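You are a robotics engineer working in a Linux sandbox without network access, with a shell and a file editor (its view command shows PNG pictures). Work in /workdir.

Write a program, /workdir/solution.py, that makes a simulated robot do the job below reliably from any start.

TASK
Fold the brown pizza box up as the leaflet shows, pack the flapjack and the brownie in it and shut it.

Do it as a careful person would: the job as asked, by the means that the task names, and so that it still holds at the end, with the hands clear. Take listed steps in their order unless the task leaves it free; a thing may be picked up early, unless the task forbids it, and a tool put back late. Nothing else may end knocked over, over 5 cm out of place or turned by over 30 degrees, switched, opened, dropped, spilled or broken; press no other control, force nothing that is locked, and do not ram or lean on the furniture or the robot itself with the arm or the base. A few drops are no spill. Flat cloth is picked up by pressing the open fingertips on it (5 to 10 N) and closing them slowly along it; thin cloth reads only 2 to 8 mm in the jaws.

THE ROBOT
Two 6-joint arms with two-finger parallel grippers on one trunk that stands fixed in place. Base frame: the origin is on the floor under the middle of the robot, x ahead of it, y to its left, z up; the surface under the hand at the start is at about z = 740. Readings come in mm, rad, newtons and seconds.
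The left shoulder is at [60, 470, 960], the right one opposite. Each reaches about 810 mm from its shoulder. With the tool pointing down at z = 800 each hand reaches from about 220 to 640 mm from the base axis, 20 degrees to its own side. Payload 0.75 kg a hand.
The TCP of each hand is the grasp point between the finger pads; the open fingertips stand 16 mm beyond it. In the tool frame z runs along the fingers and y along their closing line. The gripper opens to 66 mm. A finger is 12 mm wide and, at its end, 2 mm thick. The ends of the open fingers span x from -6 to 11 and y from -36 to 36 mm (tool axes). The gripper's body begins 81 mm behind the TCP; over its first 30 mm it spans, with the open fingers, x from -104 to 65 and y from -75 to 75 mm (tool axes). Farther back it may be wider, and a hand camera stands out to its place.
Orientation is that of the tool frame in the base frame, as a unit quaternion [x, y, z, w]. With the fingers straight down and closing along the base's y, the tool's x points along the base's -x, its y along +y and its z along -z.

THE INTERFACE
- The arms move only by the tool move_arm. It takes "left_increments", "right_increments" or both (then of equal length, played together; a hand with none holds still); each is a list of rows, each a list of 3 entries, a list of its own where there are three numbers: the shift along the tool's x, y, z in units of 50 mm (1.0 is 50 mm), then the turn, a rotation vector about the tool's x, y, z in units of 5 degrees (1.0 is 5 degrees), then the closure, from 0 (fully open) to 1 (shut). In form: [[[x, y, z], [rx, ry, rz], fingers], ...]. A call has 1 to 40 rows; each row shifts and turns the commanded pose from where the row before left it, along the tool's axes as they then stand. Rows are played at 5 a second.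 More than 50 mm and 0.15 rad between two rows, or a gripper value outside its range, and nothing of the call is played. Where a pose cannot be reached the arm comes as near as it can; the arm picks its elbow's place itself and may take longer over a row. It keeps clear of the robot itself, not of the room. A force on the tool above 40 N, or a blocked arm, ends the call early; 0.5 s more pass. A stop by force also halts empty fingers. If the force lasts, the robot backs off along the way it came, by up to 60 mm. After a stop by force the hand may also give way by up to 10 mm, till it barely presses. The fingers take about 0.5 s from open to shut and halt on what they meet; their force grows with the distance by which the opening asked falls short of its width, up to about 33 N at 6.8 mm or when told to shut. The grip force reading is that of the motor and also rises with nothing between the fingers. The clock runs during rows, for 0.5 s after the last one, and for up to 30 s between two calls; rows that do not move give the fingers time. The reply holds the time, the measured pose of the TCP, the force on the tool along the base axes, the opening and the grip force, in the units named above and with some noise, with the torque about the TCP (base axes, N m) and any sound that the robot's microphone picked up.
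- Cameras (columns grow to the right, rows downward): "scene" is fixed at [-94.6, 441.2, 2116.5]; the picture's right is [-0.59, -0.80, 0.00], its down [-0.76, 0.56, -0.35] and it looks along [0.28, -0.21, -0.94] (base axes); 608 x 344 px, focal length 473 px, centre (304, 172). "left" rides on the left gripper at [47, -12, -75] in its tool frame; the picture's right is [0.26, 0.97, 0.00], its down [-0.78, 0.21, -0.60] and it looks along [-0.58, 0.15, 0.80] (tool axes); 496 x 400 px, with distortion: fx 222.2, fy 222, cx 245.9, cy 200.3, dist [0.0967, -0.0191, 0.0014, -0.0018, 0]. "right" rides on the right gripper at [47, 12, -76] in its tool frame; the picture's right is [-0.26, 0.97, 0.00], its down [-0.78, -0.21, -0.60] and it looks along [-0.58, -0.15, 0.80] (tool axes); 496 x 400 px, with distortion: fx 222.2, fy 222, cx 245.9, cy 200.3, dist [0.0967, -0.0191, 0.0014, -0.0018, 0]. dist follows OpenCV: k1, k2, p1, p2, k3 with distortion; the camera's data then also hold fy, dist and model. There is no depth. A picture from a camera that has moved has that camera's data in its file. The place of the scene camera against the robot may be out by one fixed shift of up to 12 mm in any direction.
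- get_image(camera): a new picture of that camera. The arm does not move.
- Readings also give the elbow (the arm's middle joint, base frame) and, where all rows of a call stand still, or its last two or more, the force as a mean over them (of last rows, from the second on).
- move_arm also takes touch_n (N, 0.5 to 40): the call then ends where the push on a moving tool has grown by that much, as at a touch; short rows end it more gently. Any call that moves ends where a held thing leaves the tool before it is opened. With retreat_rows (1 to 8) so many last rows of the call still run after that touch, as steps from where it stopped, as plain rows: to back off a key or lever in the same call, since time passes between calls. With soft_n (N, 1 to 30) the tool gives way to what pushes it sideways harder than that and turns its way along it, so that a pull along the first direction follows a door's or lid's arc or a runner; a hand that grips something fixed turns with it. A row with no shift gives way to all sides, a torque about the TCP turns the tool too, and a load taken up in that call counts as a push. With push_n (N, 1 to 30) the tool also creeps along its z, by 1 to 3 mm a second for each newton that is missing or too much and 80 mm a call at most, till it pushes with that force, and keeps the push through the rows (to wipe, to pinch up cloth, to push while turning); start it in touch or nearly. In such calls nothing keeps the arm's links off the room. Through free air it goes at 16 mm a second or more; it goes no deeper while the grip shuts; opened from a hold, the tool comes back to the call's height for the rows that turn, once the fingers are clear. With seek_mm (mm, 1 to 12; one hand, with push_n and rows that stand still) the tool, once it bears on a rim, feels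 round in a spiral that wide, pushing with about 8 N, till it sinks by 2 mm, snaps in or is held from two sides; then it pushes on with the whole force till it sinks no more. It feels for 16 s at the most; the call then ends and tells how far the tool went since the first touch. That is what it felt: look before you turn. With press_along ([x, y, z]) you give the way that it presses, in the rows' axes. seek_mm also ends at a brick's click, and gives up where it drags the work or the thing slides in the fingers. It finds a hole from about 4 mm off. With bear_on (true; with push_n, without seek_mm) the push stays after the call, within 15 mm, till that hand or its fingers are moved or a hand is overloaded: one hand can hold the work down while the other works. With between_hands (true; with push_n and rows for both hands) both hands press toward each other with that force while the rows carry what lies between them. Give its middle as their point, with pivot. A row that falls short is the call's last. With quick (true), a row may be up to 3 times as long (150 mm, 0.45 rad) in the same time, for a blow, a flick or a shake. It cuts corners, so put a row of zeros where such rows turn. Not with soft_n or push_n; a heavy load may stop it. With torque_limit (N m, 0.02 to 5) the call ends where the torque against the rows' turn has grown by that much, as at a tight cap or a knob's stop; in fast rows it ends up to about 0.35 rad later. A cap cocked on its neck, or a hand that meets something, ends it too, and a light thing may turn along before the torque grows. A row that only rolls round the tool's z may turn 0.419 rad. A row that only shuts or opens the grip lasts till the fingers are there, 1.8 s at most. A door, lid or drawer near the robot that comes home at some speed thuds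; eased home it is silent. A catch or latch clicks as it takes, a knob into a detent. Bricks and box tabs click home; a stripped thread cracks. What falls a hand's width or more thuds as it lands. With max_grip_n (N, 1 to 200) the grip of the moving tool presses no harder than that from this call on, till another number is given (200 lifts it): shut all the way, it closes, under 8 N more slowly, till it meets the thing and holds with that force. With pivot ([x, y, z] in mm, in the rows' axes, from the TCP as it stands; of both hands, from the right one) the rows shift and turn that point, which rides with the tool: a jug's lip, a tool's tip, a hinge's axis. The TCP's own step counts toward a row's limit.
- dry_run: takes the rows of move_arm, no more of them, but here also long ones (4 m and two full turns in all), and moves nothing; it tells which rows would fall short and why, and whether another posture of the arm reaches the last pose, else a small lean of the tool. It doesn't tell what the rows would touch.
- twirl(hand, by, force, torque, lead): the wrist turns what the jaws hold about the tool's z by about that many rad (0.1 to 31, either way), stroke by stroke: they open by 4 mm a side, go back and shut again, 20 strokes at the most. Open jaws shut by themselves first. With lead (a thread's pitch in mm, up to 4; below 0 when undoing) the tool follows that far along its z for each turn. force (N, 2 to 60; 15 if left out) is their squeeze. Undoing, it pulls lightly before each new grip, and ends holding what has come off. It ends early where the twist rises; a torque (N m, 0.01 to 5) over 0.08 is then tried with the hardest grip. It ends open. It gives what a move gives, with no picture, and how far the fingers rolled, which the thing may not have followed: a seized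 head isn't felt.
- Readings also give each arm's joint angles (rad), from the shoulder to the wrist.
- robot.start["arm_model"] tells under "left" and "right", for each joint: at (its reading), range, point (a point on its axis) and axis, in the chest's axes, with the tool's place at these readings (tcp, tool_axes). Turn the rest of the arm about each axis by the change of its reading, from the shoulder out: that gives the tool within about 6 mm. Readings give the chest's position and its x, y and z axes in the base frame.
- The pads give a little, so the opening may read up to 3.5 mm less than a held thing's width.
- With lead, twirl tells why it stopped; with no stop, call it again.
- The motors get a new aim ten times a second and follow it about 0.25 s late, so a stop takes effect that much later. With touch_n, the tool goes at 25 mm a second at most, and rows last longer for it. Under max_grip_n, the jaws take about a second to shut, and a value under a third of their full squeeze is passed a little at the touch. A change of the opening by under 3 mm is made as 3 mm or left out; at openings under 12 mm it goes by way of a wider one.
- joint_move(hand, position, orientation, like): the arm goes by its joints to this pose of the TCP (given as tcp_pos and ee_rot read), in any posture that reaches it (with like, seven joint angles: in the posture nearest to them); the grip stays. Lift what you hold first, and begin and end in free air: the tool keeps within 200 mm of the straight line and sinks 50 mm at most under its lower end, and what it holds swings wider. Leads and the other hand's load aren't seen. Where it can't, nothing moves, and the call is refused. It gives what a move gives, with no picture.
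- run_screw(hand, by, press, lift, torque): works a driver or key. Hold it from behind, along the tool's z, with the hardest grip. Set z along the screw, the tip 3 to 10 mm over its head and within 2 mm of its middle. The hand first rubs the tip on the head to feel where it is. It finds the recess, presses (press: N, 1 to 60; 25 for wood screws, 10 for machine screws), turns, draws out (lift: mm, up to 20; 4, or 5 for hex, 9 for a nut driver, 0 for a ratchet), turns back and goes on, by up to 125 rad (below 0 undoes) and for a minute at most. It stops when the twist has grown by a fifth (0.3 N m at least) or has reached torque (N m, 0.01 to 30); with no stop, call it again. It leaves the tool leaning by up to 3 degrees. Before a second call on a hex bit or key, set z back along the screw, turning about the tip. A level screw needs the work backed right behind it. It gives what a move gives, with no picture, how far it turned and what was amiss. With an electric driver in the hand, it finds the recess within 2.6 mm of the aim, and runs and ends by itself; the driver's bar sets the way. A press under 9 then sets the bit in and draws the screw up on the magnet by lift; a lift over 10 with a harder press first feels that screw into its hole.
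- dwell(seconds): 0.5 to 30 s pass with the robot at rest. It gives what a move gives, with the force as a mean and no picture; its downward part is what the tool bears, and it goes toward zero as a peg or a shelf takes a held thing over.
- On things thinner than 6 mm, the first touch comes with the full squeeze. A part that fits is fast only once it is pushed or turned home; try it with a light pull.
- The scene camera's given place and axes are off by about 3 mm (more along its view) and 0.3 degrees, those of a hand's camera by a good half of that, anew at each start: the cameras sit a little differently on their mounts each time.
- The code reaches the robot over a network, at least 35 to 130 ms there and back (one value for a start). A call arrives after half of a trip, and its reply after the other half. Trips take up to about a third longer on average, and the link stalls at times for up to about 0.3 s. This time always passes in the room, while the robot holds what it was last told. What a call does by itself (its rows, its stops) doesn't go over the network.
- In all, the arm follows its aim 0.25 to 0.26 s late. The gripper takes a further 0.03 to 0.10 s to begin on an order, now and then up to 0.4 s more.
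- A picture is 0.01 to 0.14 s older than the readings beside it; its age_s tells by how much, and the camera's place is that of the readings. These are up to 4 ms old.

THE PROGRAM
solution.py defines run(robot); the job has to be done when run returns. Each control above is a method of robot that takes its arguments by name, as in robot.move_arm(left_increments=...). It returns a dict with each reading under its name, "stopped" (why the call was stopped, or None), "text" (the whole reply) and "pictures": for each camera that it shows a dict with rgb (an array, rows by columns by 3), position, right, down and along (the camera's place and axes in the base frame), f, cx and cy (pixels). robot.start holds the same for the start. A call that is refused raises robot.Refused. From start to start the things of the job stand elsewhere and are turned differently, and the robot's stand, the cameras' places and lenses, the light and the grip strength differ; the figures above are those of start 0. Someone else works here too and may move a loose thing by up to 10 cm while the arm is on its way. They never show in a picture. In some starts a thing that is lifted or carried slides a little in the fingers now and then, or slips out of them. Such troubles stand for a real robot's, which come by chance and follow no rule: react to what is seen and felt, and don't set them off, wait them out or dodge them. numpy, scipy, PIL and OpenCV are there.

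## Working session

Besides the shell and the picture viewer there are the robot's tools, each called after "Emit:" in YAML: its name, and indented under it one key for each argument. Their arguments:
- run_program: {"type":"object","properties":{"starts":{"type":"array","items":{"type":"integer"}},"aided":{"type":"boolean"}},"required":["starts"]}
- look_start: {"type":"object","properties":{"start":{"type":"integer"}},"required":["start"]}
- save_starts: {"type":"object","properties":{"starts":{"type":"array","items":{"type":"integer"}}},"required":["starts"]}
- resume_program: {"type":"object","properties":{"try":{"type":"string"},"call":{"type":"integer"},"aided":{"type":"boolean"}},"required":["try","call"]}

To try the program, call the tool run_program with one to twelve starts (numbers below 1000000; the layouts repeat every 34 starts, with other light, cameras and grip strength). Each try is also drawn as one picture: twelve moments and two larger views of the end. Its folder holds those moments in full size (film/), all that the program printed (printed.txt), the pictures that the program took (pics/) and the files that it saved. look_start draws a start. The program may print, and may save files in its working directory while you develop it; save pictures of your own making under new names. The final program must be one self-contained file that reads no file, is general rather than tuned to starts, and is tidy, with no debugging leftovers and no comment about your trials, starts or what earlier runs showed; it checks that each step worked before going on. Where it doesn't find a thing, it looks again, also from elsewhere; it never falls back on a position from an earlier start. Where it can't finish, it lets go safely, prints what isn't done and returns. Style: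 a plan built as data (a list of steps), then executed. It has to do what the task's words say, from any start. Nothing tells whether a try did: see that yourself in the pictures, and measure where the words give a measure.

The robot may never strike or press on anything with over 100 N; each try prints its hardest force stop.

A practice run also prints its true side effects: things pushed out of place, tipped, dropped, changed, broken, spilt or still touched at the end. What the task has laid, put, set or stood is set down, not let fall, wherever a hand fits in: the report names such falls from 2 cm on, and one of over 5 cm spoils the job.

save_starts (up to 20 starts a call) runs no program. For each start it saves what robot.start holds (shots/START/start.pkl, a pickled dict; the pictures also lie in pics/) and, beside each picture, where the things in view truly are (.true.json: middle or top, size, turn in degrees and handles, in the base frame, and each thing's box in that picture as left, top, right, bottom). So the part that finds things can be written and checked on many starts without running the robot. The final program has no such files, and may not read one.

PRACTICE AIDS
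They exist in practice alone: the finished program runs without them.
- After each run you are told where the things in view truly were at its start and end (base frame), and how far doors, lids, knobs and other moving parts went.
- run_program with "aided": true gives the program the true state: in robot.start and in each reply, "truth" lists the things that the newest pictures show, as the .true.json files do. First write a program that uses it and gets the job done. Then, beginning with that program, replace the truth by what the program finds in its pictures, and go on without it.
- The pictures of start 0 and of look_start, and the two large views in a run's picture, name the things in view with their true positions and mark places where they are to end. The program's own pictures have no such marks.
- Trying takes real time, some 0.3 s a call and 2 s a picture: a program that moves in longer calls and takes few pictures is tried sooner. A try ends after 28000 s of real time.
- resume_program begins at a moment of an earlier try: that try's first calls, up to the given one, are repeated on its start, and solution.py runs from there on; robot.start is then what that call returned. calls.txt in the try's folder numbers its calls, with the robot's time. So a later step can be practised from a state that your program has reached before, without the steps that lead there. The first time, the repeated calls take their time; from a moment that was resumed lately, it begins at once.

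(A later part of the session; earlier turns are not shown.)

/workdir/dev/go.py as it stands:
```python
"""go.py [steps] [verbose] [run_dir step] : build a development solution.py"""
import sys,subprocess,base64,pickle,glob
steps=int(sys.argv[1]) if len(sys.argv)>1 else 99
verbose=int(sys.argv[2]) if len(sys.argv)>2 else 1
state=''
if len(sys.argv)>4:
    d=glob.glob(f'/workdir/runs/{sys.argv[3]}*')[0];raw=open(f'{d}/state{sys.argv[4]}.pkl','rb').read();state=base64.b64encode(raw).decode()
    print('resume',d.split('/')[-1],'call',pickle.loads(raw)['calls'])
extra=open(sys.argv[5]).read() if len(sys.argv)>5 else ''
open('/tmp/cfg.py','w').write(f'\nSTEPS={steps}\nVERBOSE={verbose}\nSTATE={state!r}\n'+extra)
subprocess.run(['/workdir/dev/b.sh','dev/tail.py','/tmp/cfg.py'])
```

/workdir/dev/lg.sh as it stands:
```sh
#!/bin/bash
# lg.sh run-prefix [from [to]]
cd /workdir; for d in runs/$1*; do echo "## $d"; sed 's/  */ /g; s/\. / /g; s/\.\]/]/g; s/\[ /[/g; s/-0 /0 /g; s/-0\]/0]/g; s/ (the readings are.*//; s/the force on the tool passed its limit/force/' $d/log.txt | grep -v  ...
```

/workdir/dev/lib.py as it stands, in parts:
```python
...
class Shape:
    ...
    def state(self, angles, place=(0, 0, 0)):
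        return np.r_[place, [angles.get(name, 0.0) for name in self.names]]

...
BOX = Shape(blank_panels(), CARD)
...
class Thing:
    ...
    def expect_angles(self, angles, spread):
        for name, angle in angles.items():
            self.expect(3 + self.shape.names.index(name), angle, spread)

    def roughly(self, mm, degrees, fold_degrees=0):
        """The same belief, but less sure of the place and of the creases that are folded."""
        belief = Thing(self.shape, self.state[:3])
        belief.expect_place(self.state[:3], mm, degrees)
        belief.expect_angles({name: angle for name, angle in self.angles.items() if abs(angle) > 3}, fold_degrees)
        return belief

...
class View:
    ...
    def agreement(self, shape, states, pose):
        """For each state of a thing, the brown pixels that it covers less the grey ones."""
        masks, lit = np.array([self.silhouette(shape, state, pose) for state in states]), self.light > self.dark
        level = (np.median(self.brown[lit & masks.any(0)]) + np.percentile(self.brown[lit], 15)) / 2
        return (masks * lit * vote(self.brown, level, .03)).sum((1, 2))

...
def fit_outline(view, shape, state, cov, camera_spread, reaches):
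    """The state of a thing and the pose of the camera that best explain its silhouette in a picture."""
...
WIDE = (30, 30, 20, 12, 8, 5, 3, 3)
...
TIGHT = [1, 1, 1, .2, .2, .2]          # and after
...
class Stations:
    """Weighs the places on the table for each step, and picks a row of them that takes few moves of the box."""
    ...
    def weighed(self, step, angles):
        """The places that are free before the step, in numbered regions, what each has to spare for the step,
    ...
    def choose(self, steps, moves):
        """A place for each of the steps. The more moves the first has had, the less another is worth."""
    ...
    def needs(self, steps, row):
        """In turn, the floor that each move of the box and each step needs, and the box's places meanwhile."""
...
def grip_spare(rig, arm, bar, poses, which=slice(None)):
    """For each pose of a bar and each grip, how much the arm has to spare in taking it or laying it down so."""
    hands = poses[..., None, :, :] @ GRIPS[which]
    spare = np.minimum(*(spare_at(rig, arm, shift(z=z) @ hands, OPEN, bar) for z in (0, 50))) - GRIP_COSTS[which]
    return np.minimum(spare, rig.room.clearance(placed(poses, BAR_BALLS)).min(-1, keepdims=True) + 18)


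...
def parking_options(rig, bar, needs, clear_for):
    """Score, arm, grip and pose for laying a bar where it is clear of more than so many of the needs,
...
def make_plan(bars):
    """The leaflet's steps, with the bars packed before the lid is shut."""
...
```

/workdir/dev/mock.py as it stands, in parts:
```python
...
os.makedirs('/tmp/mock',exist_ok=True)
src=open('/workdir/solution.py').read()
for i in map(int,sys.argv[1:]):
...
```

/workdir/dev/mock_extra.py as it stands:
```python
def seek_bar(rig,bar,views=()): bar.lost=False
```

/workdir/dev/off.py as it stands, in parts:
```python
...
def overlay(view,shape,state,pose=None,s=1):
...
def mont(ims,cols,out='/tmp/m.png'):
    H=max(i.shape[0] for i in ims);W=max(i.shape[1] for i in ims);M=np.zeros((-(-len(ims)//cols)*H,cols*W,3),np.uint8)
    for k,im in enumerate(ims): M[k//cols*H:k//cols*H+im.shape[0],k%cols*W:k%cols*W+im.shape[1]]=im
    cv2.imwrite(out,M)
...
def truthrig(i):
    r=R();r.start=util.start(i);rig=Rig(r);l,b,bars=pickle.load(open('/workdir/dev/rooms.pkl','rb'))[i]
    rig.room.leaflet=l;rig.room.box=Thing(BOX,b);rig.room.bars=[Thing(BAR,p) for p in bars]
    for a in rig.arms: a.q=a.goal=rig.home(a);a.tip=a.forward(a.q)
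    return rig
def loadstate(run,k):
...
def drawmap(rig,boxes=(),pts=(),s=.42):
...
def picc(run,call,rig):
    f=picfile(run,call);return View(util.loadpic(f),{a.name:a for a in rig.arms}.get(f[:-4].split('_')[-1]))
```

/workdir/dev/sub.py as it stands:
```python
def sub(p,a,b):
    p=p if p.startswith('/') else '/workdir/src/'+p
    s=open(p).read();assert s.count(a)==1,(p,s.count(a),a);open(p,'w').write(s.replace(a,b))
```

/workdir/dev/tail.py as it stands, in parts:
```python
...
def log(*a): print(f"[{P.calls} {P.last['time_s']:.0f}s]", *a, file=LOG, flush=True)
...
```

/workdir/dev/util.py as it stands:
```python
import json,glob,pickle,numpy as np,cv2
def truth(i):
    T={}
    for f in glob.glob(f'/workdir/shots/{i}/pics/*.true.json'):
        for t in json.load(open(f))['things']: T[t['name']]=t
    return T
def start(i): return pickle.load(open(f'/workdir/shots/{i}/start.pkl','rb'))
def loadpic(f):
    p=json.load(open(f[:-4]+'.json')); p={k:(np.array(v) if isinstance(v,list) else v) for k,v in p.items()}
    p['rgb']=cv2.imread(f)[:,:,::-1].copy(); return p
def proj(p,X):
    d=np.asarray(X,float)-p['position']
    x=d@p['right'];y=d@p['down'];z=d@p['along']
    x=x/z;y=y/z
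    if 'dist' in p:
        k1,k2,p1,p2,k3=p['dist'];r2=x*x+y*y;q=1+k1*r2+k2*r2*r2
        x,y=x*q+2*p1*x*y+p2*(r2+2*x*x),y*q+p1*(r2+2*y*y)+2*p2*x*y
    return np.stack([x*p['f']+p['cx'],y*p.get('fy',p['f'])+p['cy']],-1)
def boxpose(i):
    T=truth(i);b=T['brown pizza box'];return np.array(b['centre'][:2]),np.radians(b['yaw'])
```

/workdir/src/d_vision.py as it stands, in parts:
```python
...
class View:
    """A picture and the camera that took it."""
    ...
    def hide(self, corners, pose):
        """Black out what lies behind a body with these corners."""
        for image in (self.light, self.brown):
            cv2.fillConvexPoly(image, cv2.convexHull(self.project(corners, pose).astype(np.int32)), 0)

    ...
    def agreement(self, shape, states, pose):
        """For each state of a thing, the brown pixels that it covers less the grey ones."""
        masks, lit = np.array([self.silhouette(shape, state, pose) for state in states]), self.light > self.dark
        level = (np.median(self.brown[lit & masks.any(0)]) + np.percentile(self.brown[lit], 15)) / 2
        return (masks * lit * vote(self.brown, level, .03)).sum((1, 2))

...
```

```bash
cd /workdir; dev/lg.sh 061 1 40
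```

```text
## runs/061_start12
[439 1269s] == 14 shut the lid
[439 1269s] cast left spare 9 at [405 -27 -9]
[441 1284s] r confirm err [-6 0 0] rb:93/89 lb:90/85 WT:62/80 
[442 1287s] r take lag[1 1 2] F[0 -2 6] w2 IW=98 x=412 fx=410
[444 1300s] l raise lag[4 4 2] F[-3 3 0] w0 lb=90 BW=90 LID=41 bx=424
[446 1307s] r free lag[2 1 0] F[2 1 -1] w26 x=409 y=-27 yaw=-11 fx=407 bx=421
[447 1309s] l lower lag[0 0 4] F[0 0 2] w0 LID=62
[449 1316s] r catch lag[-2 -2 -3] F[1 -1 1] w66 LID=70 FL=72
[450 1319s] l block lag[2 6 1] F[-2 2 1] w0 FL=75
[451 1323s] r tuck lag[-2 1 -3] F[-2 -2 1] w66 LID=79 FL=97 y=-31 fy=-55 by=7
[452 1324s] r press lag[-5 -3 -5] F[1 0 3] w66 LID=92 FL=88
[454 1334s] r off lag[-1 -1 1] F[1 1 -2] w66 
[455 1336s] l leave lag[1 0 1] F[1 0 -2] w0 BW=88 LID=94 FL=86
[461 1352s] inspect err [-6 3 0] LS:92/90 rb:93/90 WT:62/82 BW:52/88 LID:35/94 FL:63/86 | 
[461 1352s] cast left spare 10 at [402 -29 -10]
[463 1358s] r confirm err [-5 4 1] LS:92/90 rb:93/90 WT:62/82 BW:52/88 LID:35/94 FL:63/86 
[464 1362s] r take lag[5 7 14] F[-3 -5 11] w2 x=414 fx=410 bx=424
[466 1371s] l raise lag[2 -2 3] F[-3 1 0] w0 
[468 1378s] r free lag[-1 0 -2] F[1 1 -1] w26 WT=82 x=398 y=-75 yaw=-17 fx=392 fy=-97 fyaw=71 bx=413 by=-35 byaw=-108
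[469 1380s] l lower lag[-1 -3 1] F[1 0 1] w0 
[471 1388s] r catch lag[-3 0 -4] F[0 1 1] w66 
[472 1391s] l block lag[0 -3 2] F[-2 2 1] w0 
[473 1394s] r tuck lag[-3 0 -3] F[-2 -2 1] w66 
[474 1396s] r press lag[-3 -1 5] F[-2 -4 20] w66 
[476 1406s] r off lag[-1 0 0] F[0 0 -1] w66 
[477 1408s] l leave lag[0 -2 1] F[-1 -1 -2] w0 
[483 1424s] inspect err [7 39 1] rb:93/90 FW:87/90 WT:62/82 BW:50/88 LID:15/94 FL:63/86 | 
[483 1424s] cast left spare 11 at [405 -36 -16]
[485 1431s] TROUBLE in confirm: a thing is not where it was 
[489 1443s] inspect err [7 39 1] rb:93/90 FW:87/90 WT:62/82 BW:55/88 LID:18/94 FL:63/86 | 
[489 1443s] cast left spare 12 at [405 -36 -16]
[491 1450s] TROUBLE in confirm: a thing is not where it was 
[495 1462s] inspect err [7 39 1] rb:93/90 FW:87/90 WT:62/82 BW:55/88 LID:18/94 FL:63/86 | 
FAILED Traceback (most recent call last):
 File "solution.py", line 2346, in run
 carry_out(rig, stations, plan); plan.pop(0)
 ~~~~~~~~~^^^^^^^^^^^^^^^^^^^^^
 File "solution.py", line 2222, in carry_out
 raise Trouble(f'could not {step.title}')
<run_path>.Trouble: could not shut the lid
```

```bash
cd /workdir; grep get_image runs/061_start12/calls.txt | tail -n 14 | head -4; cat > /tmp/a.py <<'EOF'
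from off import *
rig,plan=loadstate('060',14)
for a in rig.arms: a.width=66
box=rig.room.box;step=plan[0];box.expect_angles({'back wall':90,'lid':66},5)
guesses=([{}]+step.mishaps+step.course[-1:])[::-1]
v=picc('061',460,rig);ims=[];fits=[]
for g in guesses:
    b=box.roughly(10,3,3);b.expect_angles(g,12);f=fit_outline(v,BOX,b.state,b.cov,TIGHT,WIDE[2:]);fits.append(f)
su=max(fits,key=lambda f:f.share)
sc=v.agreement(BOX,[np.r_[su.state[:3],f.state[3:]] for f in fits],su.camera)
for g,f,s in zip(guesses,fits,sc): print(list(g.values())[:2],f.hits,f.due,f.state[[0,1,2,7,8,9]],round(s))
mont([overlay(v,BOX,fits[k].state,fits[k].camera,1.5) for k in (0,int(sc.argmax()))],2)
EOF
./py /tmp/a.py
```

```text
420 1222.7 s get_image
423 1230.0 s get_image
424 1230.1 s get_image
426 1231.3 s get_image
[89, 92] 207 215 [401.  -29.1  -9.9  89.   89.7  87. ] 21114
[88, 78] 226 233 [400.6 -28.4  -9.9  89.7  89.7  59.1] 21063
[85, 65] 200 217 [401.6 -24.4  -9.7  93.8  85.   60. ] 20583
[85, 45] 113 179 [407.5 -31.1 -10.1  88.3  30.9  63.5] 22696
[55, 55] 75 90 [402.4 -28.9 -10.2  55.   55.   63. ] 21209
[52, 35] 87 108 [402.2 -29.  -10.   52.   35.   63. ] 26526
[50, 15] 88 113 [402.2 -29.  -10.   50.1  15.5  63. ] 24031
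[38, 3] 87 113 [402.2 -29.  -10.   38.    3.   63. ] 21887
[] 191 214 [402.6 -23.4  -9.4  94.9  82.   63.4] 20602
```

View /tmp/m.png

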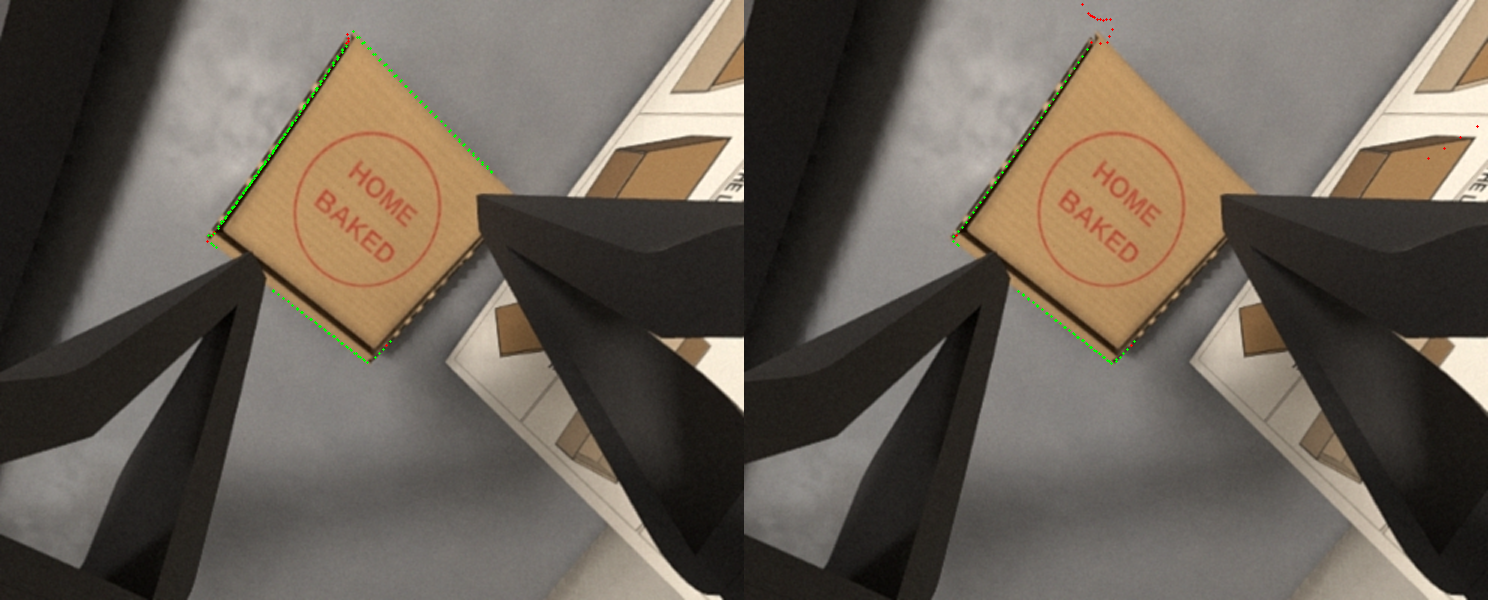

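```bash
cd /workdir; cat > /tmp/b.py <<'EOF'
from sub import sub
sub('d_vision.py',"self.brown[lit & masks.any(0)]","self.brown[lit & masks.all(0)]")
EOF
./py /tmp/b.py; python3 dev/go.py 99 1; ./py /tmp/a.py
cat > dev/mockall.sh <<'EOF'
#!/bin/bash
# mockall.sh layouts... : two at a time, results in /tmp/mockall.txt
cd /workdir; : > /tmp/mockall.txt
printf '%s\n' "$@" | OMP_NUM_THREADS=1 OPENBLAS_NUM_THREADS=1 xargs -P2 -n1 sh -c './py dev/mock.py $0 >> /tmp/mockall.txt 2>&1'
EOF
chmod +x dev/mockall.sh; sed -i "s#src=open('/workdir/solution.py').read()#src=open(os.environ.get('SRC','/workdir/solution.py')).read()#" dev/mock.py; cp solution.py /tmp/mocksrc.py; (SRC=/tmp/mocksrc.py nohup dev/mockall.sh $(seq 0 33) >/dev/null 2>&1 &)
```

```text
[89, 92] 207 215 [401.  -29.1  -9.9  89.   89.7  87. ] 20556
[88, 78] 226 233 [400.6 -28.4  -9.9  89.7  89.7  59.1] 20592
[85, 65] 200 217 [401.6 -24.4  -9.7  93.8  85.   60. ] 20172
[85, 45] 113 179 [407.5 -31.1 -10.1  88.3  30.9  63.5] 5909
[55, 55] 75 90 [402.4 -28.9 -10.2  55.   55.   63. ] 8797
[52, 35] 87 108 [402.2 -29.  -10.   52.   35.   63. ] 23
[50, 15] 88 113 [402.2 -29.  -10.   50.1  15.5  63. ] 1695
[38, 3] 87 113 [402.2 -29.  -10.   38.    3.   63. ] 3303
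[] 191 214 [402.6 -23.4  -9.4  94.9  82.   63.4] 20054
```

Emit:
run_program:
  starts: [24,32,3]
  aided: true

```text
start 24: the program ran to its end; ended at 932 s after 320 calls; force stops 0; side effects: none; picture: runs/062_start24/film.png
truly, at the start (base frame, mm): brown pizza box middle [468.0, 274.0, 741.0], turned 10.0 degrees; flapjack middle [387.0, -24.0, 748.0], turned 71.0 degrees; brown pizza box inside top [468.0, 276.0, 743.0], turned 10.0 degrees; brownie middle [613.0, -176.0, 748.0], turned 118.0 degrees; brown pizza box left side middle [355.0, 254.0, 741.0], turned to 0.0 degrees (shut 90.0, open 0.0); brown pizza box left back ear middle [334.0, 369.0, 741.0], turned to 0.0 degrees (shut 90.0, open 0.0); brown pizza box left front ear middle [376.0, 138.0, 741.0], turned to -0.0 degrees (shut 90.0, open 0.0); brown pizza box back wall middle [447.0, 392.0, 741.0], turned to -0.0 degrees (shut 90.0, open 0.0); brown pizza box front wall middle [490.0, 156.0, 741.0], turned to -0.0 degrees (shut 90.0, open 0.0); brown pizza box left lid wing middle [323.0, 490.0, 741.0], turned to 0.0 degrees (shut 90.0, open 0.0); brown pizza box inner wall middle [501.0, 93.0, 741.0], turned to -0.0 degrees (shut 90.0, open 0.0); brown pizza box wall top middle [496.0, 124.0, 741.0], turned to -0.0 degrees (shut 90.0, open 0.0); brown pizza box lid middle [426.0, 506.0, 741.0], turned to 0.0 degrees (shut 90.0, open 0.0); brown pizza box right side middle [582.0, 295.0, 741.0], turned to -0.0 degrees (shut 90.0, open 0.0); brown pizza box right back ear middle [561.0, 410.0, 741.0], turned to 0.0 degrees (shut 90.0, open 0.0); brown pizza box right front ear middle [603.0, 179.0, 741.0], turned to -0.0 degrees (shut 90.0, open 0.0)
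truly, at the end (base frame, mm): brown pizza box middle [396.0, -89.0, 742.0], turned 20.0 degrees; flapjack middle [680.0, -273.0, 748.0], turned 91.0 degrees; brown pizza box inside top [395.0, -88.0, 743.0], turned 20.0 degrees; brownie middle [645.0, -159.0, 748.0], turned 118.0 degrees
truly, parts that move: brown pizza box left side turns from 90 (shut) to 0 (open) degrees: 0 at the start, 0 to 153.1 on the way, 90.4 at the end; brown pizza box left back ear turns from 90 (shut) to 0 (open) degrees: 0 at the start, -52.5 to 150 on the way, 87.4 at the end; brown pizza box left front ear turns from 90 (shut) to 0 (open) degrees: -0 at the start, -52.6 to 151.5 on the way, 89.6 at the end; brown pizza box back wall turns from 90 (shut) to 0 (open) degrees: -0 at the start, -2.9 to 3.7 on the way, -0 at the end; brown pizza box front wall turns from 90 (shut) to 0 (open) degrees: -0 at the start, -2.2 to 90.5 on the way, 89.6 at the end; brown pizza box left lid wing turns from 90 (shut) to 0 (open) degrees: 0 at the start, 0 to 0.2 on the way, 0.2 at the end; brown pizza box inner wall turns from 90 (shut) to 0 (open) degrees: -0 at the start, -0 to 100.7 on the way, 99.5 at the end; brown pizza box wall top turns from 90 (shut) to 0 (open) degrees: -0 at the start, -0 to 98.4 on the way, 79.6 at the end
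fold up the right wing: the finger slipped off the edge
fold up the right wing: a thing is not where it was
fold up the right wing: a thing is not where it was
fold up the right wing: a thing is not where it was

start 32: the program ran to its end; ended at 241 s after 46 calls; force stops 0; side effects: none; picture: runs/062_start32/film.png
truly, at the start (base frame, mm): brown pizza box middle [263.0, 238.0, 741.0], turned 41.0 degrees; flapjack middle [357.0, -34.0, 748.0], turned -137.0 degrees; brown pizza box inside top [262.0, 239.0, 743.0], turned 41.0 degrees; brownie middle [496.0, 30.0, 748.0], turned -174.0 degrees; leaflet middle [407.0, 541.0, 873.0], turned -47.0 degrees; brown pizza box right side middle [350.0, 314.0, 741.0], turned to -0.0 degrees (shut 90.0, open 0.0); brown pizza box right back ear middle [273.0, 402.0, 741.0], turned to 0.0 degrees (shut 90.0, open 0.0); brown pizza box back wall middle [184.0, 329.0, 741.0], turned to -0.0 degrees (shut 90.0, open 0.0); brown pizza box right front ear middle [427.0, 225.0, 741.0], turned to -0.0 degrees (shut 90.0, open 0.0); brown pizza box right lid wing middle [185.0, 487.0, 741.0], turned to 0.0 degrees (shut 90.0, open 0.0); brown pizza box front wall middle [342.0, 147.0, 741.0], turned to -0.0 degrees (shut 90.0, open 0.0); brown pizza box lid middle [109.0, 415.0, 741.0], turned to 0.0 degrees (shut 90.0, open 0.0); brown pizza box wall top middle [363.0, 123.0, 741.0], turned to -0.0 degrees (shut 90.0, open 0.0); brown pizza box left side middle [177.0, 162.0, 741.0], turned to 0.0 degrees (shut 90.0, open 0.0); brown pizza box inner wall middle [384.0, 100.0, 741.0], turned to -0.0 degrees (shut 90.0, open 0.0); brown pizza box left front ear middle [254.0, 74.0, 741.0], turned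 to -0.0 degrees (shut 90.0, open 0.0)
truly, at the end (base frame, mm): brown pizza box middle [263.0, 238.0, 741.0], turned 41.0 degrees; flapjack middle [357.0, -34.0, 748.0], turned -137.0 degrees; brown pizza box inside top [262.0, 239.0, 743.0], turned 41.0 degrees; brownie middle [496.0, 30.0, 748.0], turned -174.0 degrees; leaflet middle [407.0, 541.0, 873.0], turned -47.0 degrees; brown pizza box right back ear middle [273.0, 402.0, 741.0], turned to 0.0 degrees (shut 90.0, open 0.0)
truly, parts that move: brown pizza box right side turns from 90 (shut) to 0 (open) degrees: -0 at the start, -0 to -0 on the way, -0 at the end; brown pizza box right back ear turns from 90 (shut) to 0 (open) degrees: 0 at the start, 0 to 0 on the way, 0 at the end; brown pizza box back wall turns from 90 (shut) to 0 (open) degrees: -0 at the start, -0 to -0 on the way, -0 at the end; brown pizza box right front ear turns from 90 (shut) to 0 (open) degrees: -0 at the start, -0 to -0 on the way, -0 at the end; brown pizza box right lid wing turns from 90 (shut) to 0 (open) degrees: 0 at the start, 0 to 0 on the way, 0 at the end; brown pizza box front wall turns from 90 (shut) to 0 (open) degrees: -0 at the start, -0 to -0 on the way, -0 at the end; brown pizza box lid turns from 90 (shut) to 0 (open) degrees: 0 at the start, 0 to 0 on the way, 0 at the end; brown pizza box wall top turns from 90 (shut) to 0 (open) degrees: -0 at the start, -0 to -0 on the way, -0 at the end
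fold up the right wall: a bar is in the way
fold up the right wall: a bar is in the way
fold up the right wall: a bar is in the way
fold up the right wall: a bar is in the way

start 3: the program ran to its end; ended at 886 s after 311 calls; force stops 0; side effects: none; picture: runs/062_start3/film.png
truly, at the start (base frame, mm): brown pizza box middle [421.0, 111.0, 741.0], turned 4.0 degrees; flapjack middle [328.0, -304.0, 748.0], turned 114.0 degrees; brown pizza box inside top [421.0, 113.0, 743.0], turned 4.0 degrees; brownie middle [611.0, -190.0, 748.0], turned -136.0 degrees; brown pizza box left side middle [306.0, 103.0, 741.0], turned to 0.0 degrees (shut 90.0, open 0.0); brown pizza box left front ear middle [315.0, -15.0, 741.0], turned to -0.0 degrees (shut 90.0, open 0.0); brown pizza box front wall middle [430.0, -9.0, 741.0], turned to -0.0 degrees (shut 90.0, open 0.0); brown pizza box left back ear middle [297.0, 220.0, 741.0], turned to 0.0 degrees (shut 90.0, open 0.0); brown pizza box wall top middle [432.0, -41.0, 741.0], turned to -0.0 degrees (shut 90.0, open 0.0); brown pizza box back wall middle [412.0, 231.0, 741.0], turned to -0.0 degrees (shut 90.0, open 0.0); brown pizza box inner wall middle [434.0, -72.0, 741.0], turned to -0.0 degrees (shut 90.0, open 0.0); brown pizza box right side middle [536.0, 120.0, 741.0], turned to -0.0 degrees (shut 90.0, open 0.0); brown pizza box right front ear middle [544.0, 2.0, 741.0], turned to -0.0 degrees (shut 90.0, open 0.0); brown pizza box right back ear middle [527.0, 237.0, 741.0], turned to 0.0 degrees (shut 90.0, open 0.0); brown pizza box left lid wing middle [299.0, 342.0, 741.0], turned to 0.0 degrees (shut 90.0, open 0.0); brown pizza box lid middle [403.0, 346.0, 741.0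], turned to 0.0 degrees (shut 90.0, open 0.0)
truly, at the end (base frame, mm): brown pizza box middle [380.0, -122.0, 742.0], turned -4.0 degrees; flapjack middle [328.0, -304.0, 748.0], turned 114.0 degrees; brown pizza box inside top [380.0, -121.0, 743.0], turned -4.0 degrees; brownie middle [680.0, -367.0, 748.0], turned -119.0 degrees; brown pizza box inner wall middle [369.0, -275.0, 809.0], turned to 1.3 degrees (shut 90.0, open 0.0); brown pizza box wall top middle [370.0, -255.0, 786.0], turned to 1.3 degrees (shut 90.0, open 0.0)
truly, parts that move: brown pizza box left side turns from 90 (shut) to 0 (open) degrees: 0 at the start, 0 to 153.5 on the way, 90.4 at the end; brown pizza box left front ear turns from 90 (shut) to 0 (open) degrees: -0 at the start, -53.9 to 150.8 on the way, 89.1 at the end; brown pizza box front wall turns from 90 (shut) to 0 (open) degrees: -0 at the start, -0.4 to 89.7 on the way, 46.7 at the end; brown pizza box left back ear turns from 90 (shut) to 0 (open) degrees: 0 at the start, -53.9 to 148.6 on the way, 87.6 at the end; brown pizza box wall top turns from 90 (shut) to 0 (open) degrees: -0 at the start, -0.2 to 5.6 on the way, 1.3 at the end; brown pizza box back wall turns from 90 (shut) to 0 (open) degrees: -0 at the start, -0.9 to 2.5 on the way, -0 at the end; brown pizza box inner wall turns from 90 (shut) to 0 (open) degrees: -0 at the start, -0 to 4.8 on the way, 1.3 at the end; brown pizza box right side turns from 90 (shut) to 0 (open) degrees: -0 at the start, -0 to 159.5 on the way, 91.2 at the end
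roll the inner wall over and lock it: a bar was not found
roll the inner wall over and lock it: a bar was not found
roll the inner wall over and lock it: a bar was not found
roll the inner wall over and lock it: a bar was not found
```

```bash
cd /workdir; cat /tmp/mockall.txt; cat > dev/sm.sh <<'EOF'
#!/bin/bash
# sm.sh run-prefix : only the notable lines of the logs
cd /workdir; for d in runs/$1*; do echo "## $d"; sed 's/  */ /g; s/\. / /g; s/\.\]/]/g; s/\[ /[/g; s/-0 /0 /g; s/-0\]/0]/g; s/ (the readings are.*//; s/the force on the tool passed its limit/force/' $d/log.txt | awk '/== /{h=$0;n++} /TROUBLE|STOPPED|seek_box|nudge|heard: [^c]|Error|Trouble|ALL DONE/{if(h)print h;h="";print} /inspect/{c[n]++; if(c[n]>0) last=$0} / slide /{s++} / park /{p++} END{print last; print "slides",s,"parks",p}' | cut -c1-${W:-150} | head -${2:-30}; done
EOF
chmod +x dev/sm.sh; dev/sm.sh 062
```

```text
fold up the right wall: a bar is out of reach
fold up the right wall: a bar is out of reach
fold up the right wall: a bar is out of reach
fold up the right wall: a bar is out of reach
1 FAIL cpu 2 robot 26s calls 15 slide 0 park 0 nudge 4 TROUBLE 4
     [2 5s]   TROUBLE in nudge: a bar is out of reach 
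     [5 10s]   TROUBLE in nudge: a bar is out of reach 
     [8 15s]   TROUBLE in nudge: a bar is out of reach 
     FAILED Traceback (most recent call last):
  File "<string>", line 113, in run
  File "<string>", line 2222, in carry_out
sol.Trouble: could not fold up the right wall

[15 26s] end 

0 done cpu 227 robot 1041s calls 364 slide 6 park 2 nudge 0 TROUBLE 0
2 done cpu 476 robot 968s calls 349 slide 6 park 1 nudge 0 TROUBLE 0
roll the inner wall over and lock it: a bar is out of reach
roll the inner wall over and lock it: a bar is out of reach
roll the inner wall over and lock it: a bar is out of reach
roll the inner wall over and lock it: a bar is out of reach
3 FAIL cpu 352 robot 517s calls 181 slide 3 park 0 nudge 6 TROUBLE 4
     [168 497s]   TROUBLE in nudge: a bar is out of reach 
     [171 502s]   TROUBLE in nudge: a bar is out of reach 
     [174 507s]   TROUBLE in nudge: a bar is out of reach 
     FAILED Traceback (most recent call last):
  File "<string>", line 113, in run
  File "<string>", line 2222, in carry_out
sol.Trouble: could not roll the inner wall over and lock it

[181 517s] end 

5 done cpu 247 robot 1105s calls 384 slide 7 park 3 nudge 0 TROUBLE 0
6 done cpu 109 robot 988s calls 345 slide 5 park 1 nudge 0 TROUBLE 0
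7 done cpu 104 robot 1090s calls 384 slide 8 park 2 nudge 0 TROUBLE 0
fold up the right wall: a bar is in the way
fold up the right wall: a bar is in the way
fold up the right wall: a bar is in the way
fold up the right wall: a bar is in the way
8 FAIL cpu 208 robot 42s calls 26 slide 0 park 1 nudge 0 TROUBLE 4
     [13 25s]   TROUBLE in prepare: a bar is in the way 
     [16 29s]   TROUBLE in prepare: a bar is in the way 
     [19 33s]   TROUBLE in prepare: a bar is in the way 
     FAILED Traceback (most recent call last):
  File "<string>", line 113, in run
  File "<string>", line 2222, in carry_out
sol.Trouble: could not fold up the right wall

[26 42s] end 

fold up the right wall: a bar is in the way
fold up the right wall: a bar is in the way
fold up the right wall: a bar is in the way
fold up the left wall: a bar is in the way
fold up the left wall: a bar is in the way
fold up the left wall: a bar is in the way
fold up the left wall: no place on the table to pack a bar
4 FAIL cpu 839 robot 142s calls 74 slide 1 park 2 nudge 0 TROUBLE 7
     [13 24s]   TROUBLE in prepare: a bar is in the way 
     [24 46s]   TROUBLE in prepare: a bar is in the way 
     [27 51s]   TROUBLE in prepare: a bar is in the way 
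     FAILED Traceback (most recent call last):
  File "<string>", line 113, in run
  File "<string>", line 2222, in carry_out
sol.Trouble: could not fold up the left wall

[74 142s] end 

fold up the right wall: no place on the table to pack a bar
fold up the right wall: no place on the table to pack a bar
fold up the right wall: no place on the table to pack a bar
fold up the right wall: no place on the table to pack a bar
10 FAIL cpu 36 robot 20s calls 15 slide 0 park 0 nudge 0 TROUBLE 4
     [2 5s]   TROUBLE in prepare: no place on the table to pack a bar 
     [5 9s]   TROUBLE in prepare: no place on the table to pack a bar 
     [8 12s]   TROUBLE in prepare: no place on the table to pack a bar 
     FAILED Traceback (most recent call last):
  File "<string>", line 113, in run
  File "<string>", line 2222, in carry_out
sol.Trouble: could not fold up the right wall

[15 20s] end 

fold up the right wall: a bar is out of reach
fold up the right wall: a bar is out of reach
fold up the right wall: a bar is out of reach
fold up the right wall: a bar is out of reach
11 FAIL cpu 2 robot 39s calls 18 slide 0 park 0 nudge 5 TROUBLE 4
     [5 24s]   TROUBLE in nudge: a bar is out of reach 
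     [8 28s]   TROUBLE in nudge: a bar is out of reach 
     [11 31s]   TROUBLE in nudge: a bar is out of reach 
     FAILED Traceback (most recent call last):
  File "<string>", line 113, in run
  File "<string>", line 2222, in carry_out
sol.Trouble: could not fold up the right wall

[18 39s] end 

12 done cpu 82 robot 1000s calls 353 slide 6 park 1 nudge 0 TROUBLE 0
## runs/062_start24
[228 689s] == 7 roll the inner wall over and lock it
[238 713s] nudge [616 -179 -62]
[243 725s] nudged [643 -162 -62] FW=44 bx=645 by=-159
[254 763s] STOPPED stopped in row 4 (right hand): the held thing left the tool; the commanded pose is now the measured one
[265 795s] == 8 fold up the right wing
[275 817s] TROUBLE in perform: the finger slipped off the edge 
[288 850s] TROUBLE in confirm: a thing is not where it was 
[301 883s] TROUBLE in confirm: a thing is not where it was 
[313 915s] TROUBLE in confirm: a thing is not where it was 
 raise Trouble(f'could not {step.title}')
<run_path>.Trouble: could not fold up the right wing
[319 932s] inspect err [1 1 0] WT:67/80 | BW=0 LID=0 x=396 yaw=20 tilt=0
slides 5 parks 1
## runs/062_start3
[33 103s] == 0 fold up the right wall
[33 103s] nudge [619 -189 44]
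[38 120s] nudged [592 -210 50] bx=586 by=-215 byaw=-131
[228 706s] == 7 roll the inner wall over and lock it
[253 764s] TROUBLE in seek_bar: a bar was not found 
[271 803s] TROUBLE in seek_bar: a bar was not found 
[289 841s] TROUBLE in seek_bar: a bar was not found 
[307 880s] TROUBLE in seek_bar: a bar was not found 
 raise Trouble(f'could not {step.title}')
<run_path>.Trouble: could not roll the inner wall over and lock it
[310 886s] inspect err [1 3 0] lb:94/88 rf:94/88 | 
slides 4 parks 1
## runs/062_start32
[33 102s] == 0 fold up the right wall
[33 102s] TROUBLE in prepare: a bar is in the way 
[36 137s] TROUBLE in prepare: a bar is in the way 
[39 172s] TROUBLE in prepare: a bar is in the way 
[42 206s] TROUBLE in prepare: a bar is in the way 
 raise Trouble(f'could not {step.title}')
<run_path>.Trouble: could not fold up the right wall
[45 241s] inspect err [-3 -2 0] | 
slides  parks 
```

```bash
cd /workdir; pkill -f mockall.sh; pkill xargs; pkill -f dev/mock.py; cat > /tmp/a.py <<'EOF'
from off import *
ims=[]
for i in (1,4,7,8,9,10,11,13,15,21,23,25,27,31,32):
    rig=truthrig(i);im=drawmap(rig,s=.33)[:, 0:400]
    e=[[round(grip_spare(rig,a,b,b.pose).max()) for a in rig.arms] for b in rig.room.bars]
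    cv2.putText(im,f'{i} {e}',(5,15),0,.45,(0,0,0));ims.append(im)
mont(ims,5)
EOF
./py /tmp/a.py
```

```text
(no output)
```

View /tmp/m.png

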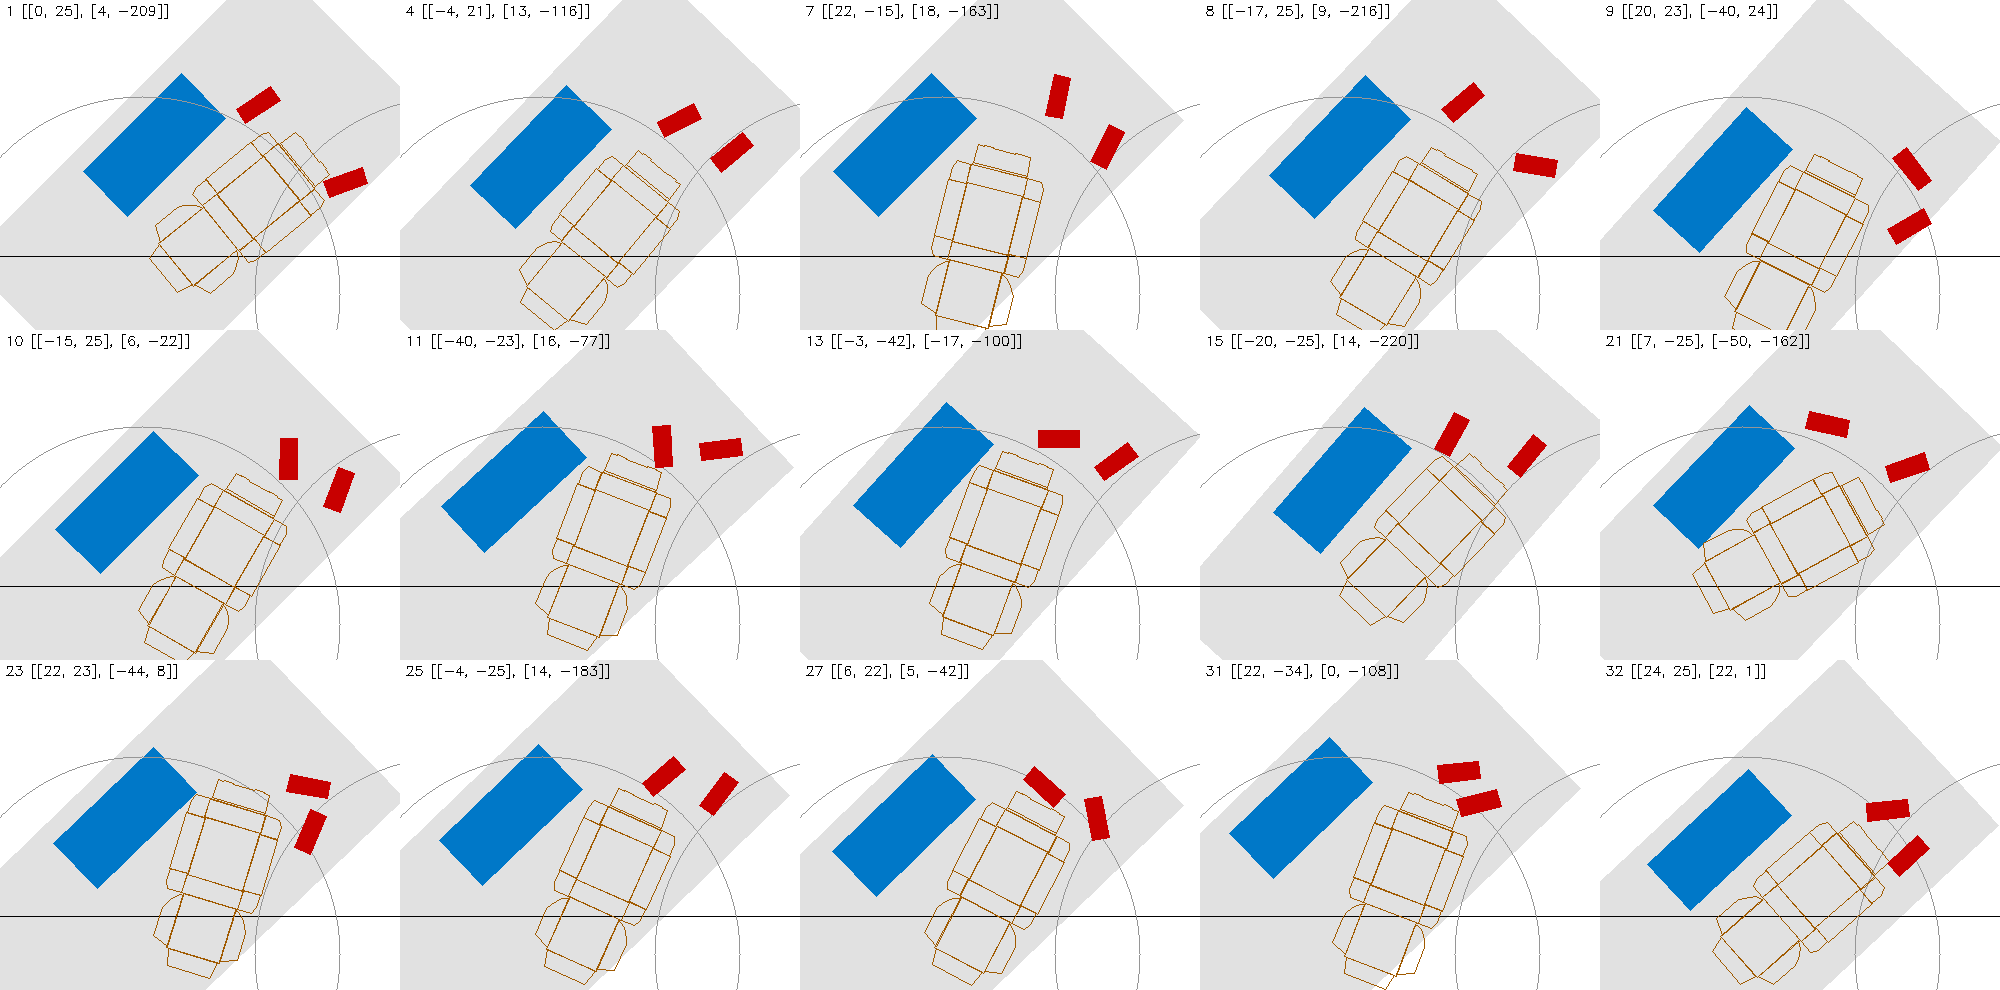

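```bash
cd /workdir; cat > /tmp/a.py <<'EOF'
from off import *
import cProfile,pstats
rig=truthrig(32);plan=make_plan(rig.room.bars);st=Stations(rig)
pr=cProfile.Profile();pr.enable()
ang=rig.room.box.angles
for s in plan:
    t=time.time();r,sp,fl=st.weighed(s,ang);print(s.title,(r>0).sum(),(sp>2).sum(),(sp>10).sum(),round(time.time()-t,1),len(fl));ang=ang|s.course[-1]
t=time.time();row=st.choose(plan,0);print('choose',time.time()-t)
t=time.time();needs=st.needs(plan,row);print('needs',time.time()-t)
for b in rig.room.bars:
    t=time.time();o=list(parking_options(rig,b,needs,0));print('park',time.time()-t,len(o))
pr.disable();print(np.array(row)[np.r_[True,abs(np.diff(row,axis=0)).sum(1)>0]])
pstats.Stats(pr).sort_stats('cumtime').print_stats(22)
EOF
OMP_NUM_THREADS=1 ./py /tmp/a.py | cut -c1-150 | grep -v "^$"
```

```text
fold up the right wall 1347 414 155 3.0 2186
fold up the left wall 1504 37 1 2.1 2058
fold in the right front ear 1380 275 183 2.0 960
fold in the left front ear 1383 352 209 2.3 960
fold in the right back ear 1397 261 120 2.2 960
fold in the left back ear 1403 375 179 2.7 960
fold up the front wall 1500 271 0 3.0 1364
roll the inner wall over and lock it 1572 189 21 2.1 433
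fold up the right wing 1664 719 395 4.3 1816
fold up the left wing 1775 213 2 3.0 1768
fold up the flap 1609 464 235 3.6 1712
raise the lid 1718 133 89 2.8 448
pack a bar 3330 2449 1968 3.2 504
pack a bar 3330 1567 1120 3.1 504
shut the lid 3330 431 178 9.6 928
choose 0.6758408546447754
needs 0.20909452438354492
park 0.7576477527618408 43
park 1.0119895935058594 73
[[ 420.     0.    25.1]
 [ 460.   -60.    25.1]
 [ 360.   -30.    17.1]
 [ 400.   -90.     9.1]
 [ 440.  -120.     9.1]
 [ 320.    30.     9.1]]
         35634653 function calls (35545181 primitive calls) in 51.512 seconds
   Ordered by: cumulative time
   List reduced from 396 to 22 due to restriction <22>
   ncalls  tottime  percall  cumtime  percall filename:lineno(function)
       51    0.008    0.000   48.868    0.958 /workdir/dev/lib.py:1692(weighed)
       16    0.072    0.004   42.351    2.647 /workdir/dev/lib.py:1688(spare)
    26763    0.468    0.000   41.521    0.002 /workdir/dev/lib.py:1088(best)
    65495    1.812    0.000   27.132    0.000 /workdir/dev/lib.py:1040(fitness)
    66641    4.653    0.000   17.413    0.000 /workdir/dev/lib.py:214(solve)
    39479    0.475    0.000   12.650    0.000 /workdir/dev/lib.py:1105(partner)
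   333504    1.779    0.000    7.364    0.000 /workdir/dev/lib.py:64(turn)
    29660    3.954    0.000    7.262    0.000 /workdir/dev/lib.py:789(clearance)
   182116    1.596    0.000    6.917    0.000 /workdir/dev/lib.py:158(apart)
    16990    0.198    0.000    6.716    0.000 /workdir/dev/lib.py:233(balls)
170818/81402    0.070    0.000    5.149    0.000 {built-in method builtins.min}
    97995    0.196    0.000    5.094    0.000 /workdir/dev/lib.py:1115(<genexpr>)
    16990    0.701    0.000    4.631    0.000 /workdir/dev/lib.py:201(frames)
       16    0.012    0.001    4.445    0.278 /workdir/dev/lib.py:1070(__init__)
   931227    3.980    0.000    3.980    0.000 {method 'reduce' of 'numpy.ufunc' objects}
    80662    1.097    0.000    3.677    0.000 /workdir/dev/lib.py:153(placed)
   174138    0.643    0.000    3.225    0.000 /workdir/dev/lib.py:57(shift)
   117820    2.978    0.000    3.175    0.000 /workdir/dev/lib.py:97(apply)
       37    0.031    0.001    3.090    0.084 /workdir/dev/lib.py:1650(box_room)
       32    0.093    0.003    3.082    0.096 /workdir/dev/lib.py:1020(__init__)
   534945    0.232    0.000    2.763    0.000 {method 'min' of 'numpy.ndarray' objects}
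```

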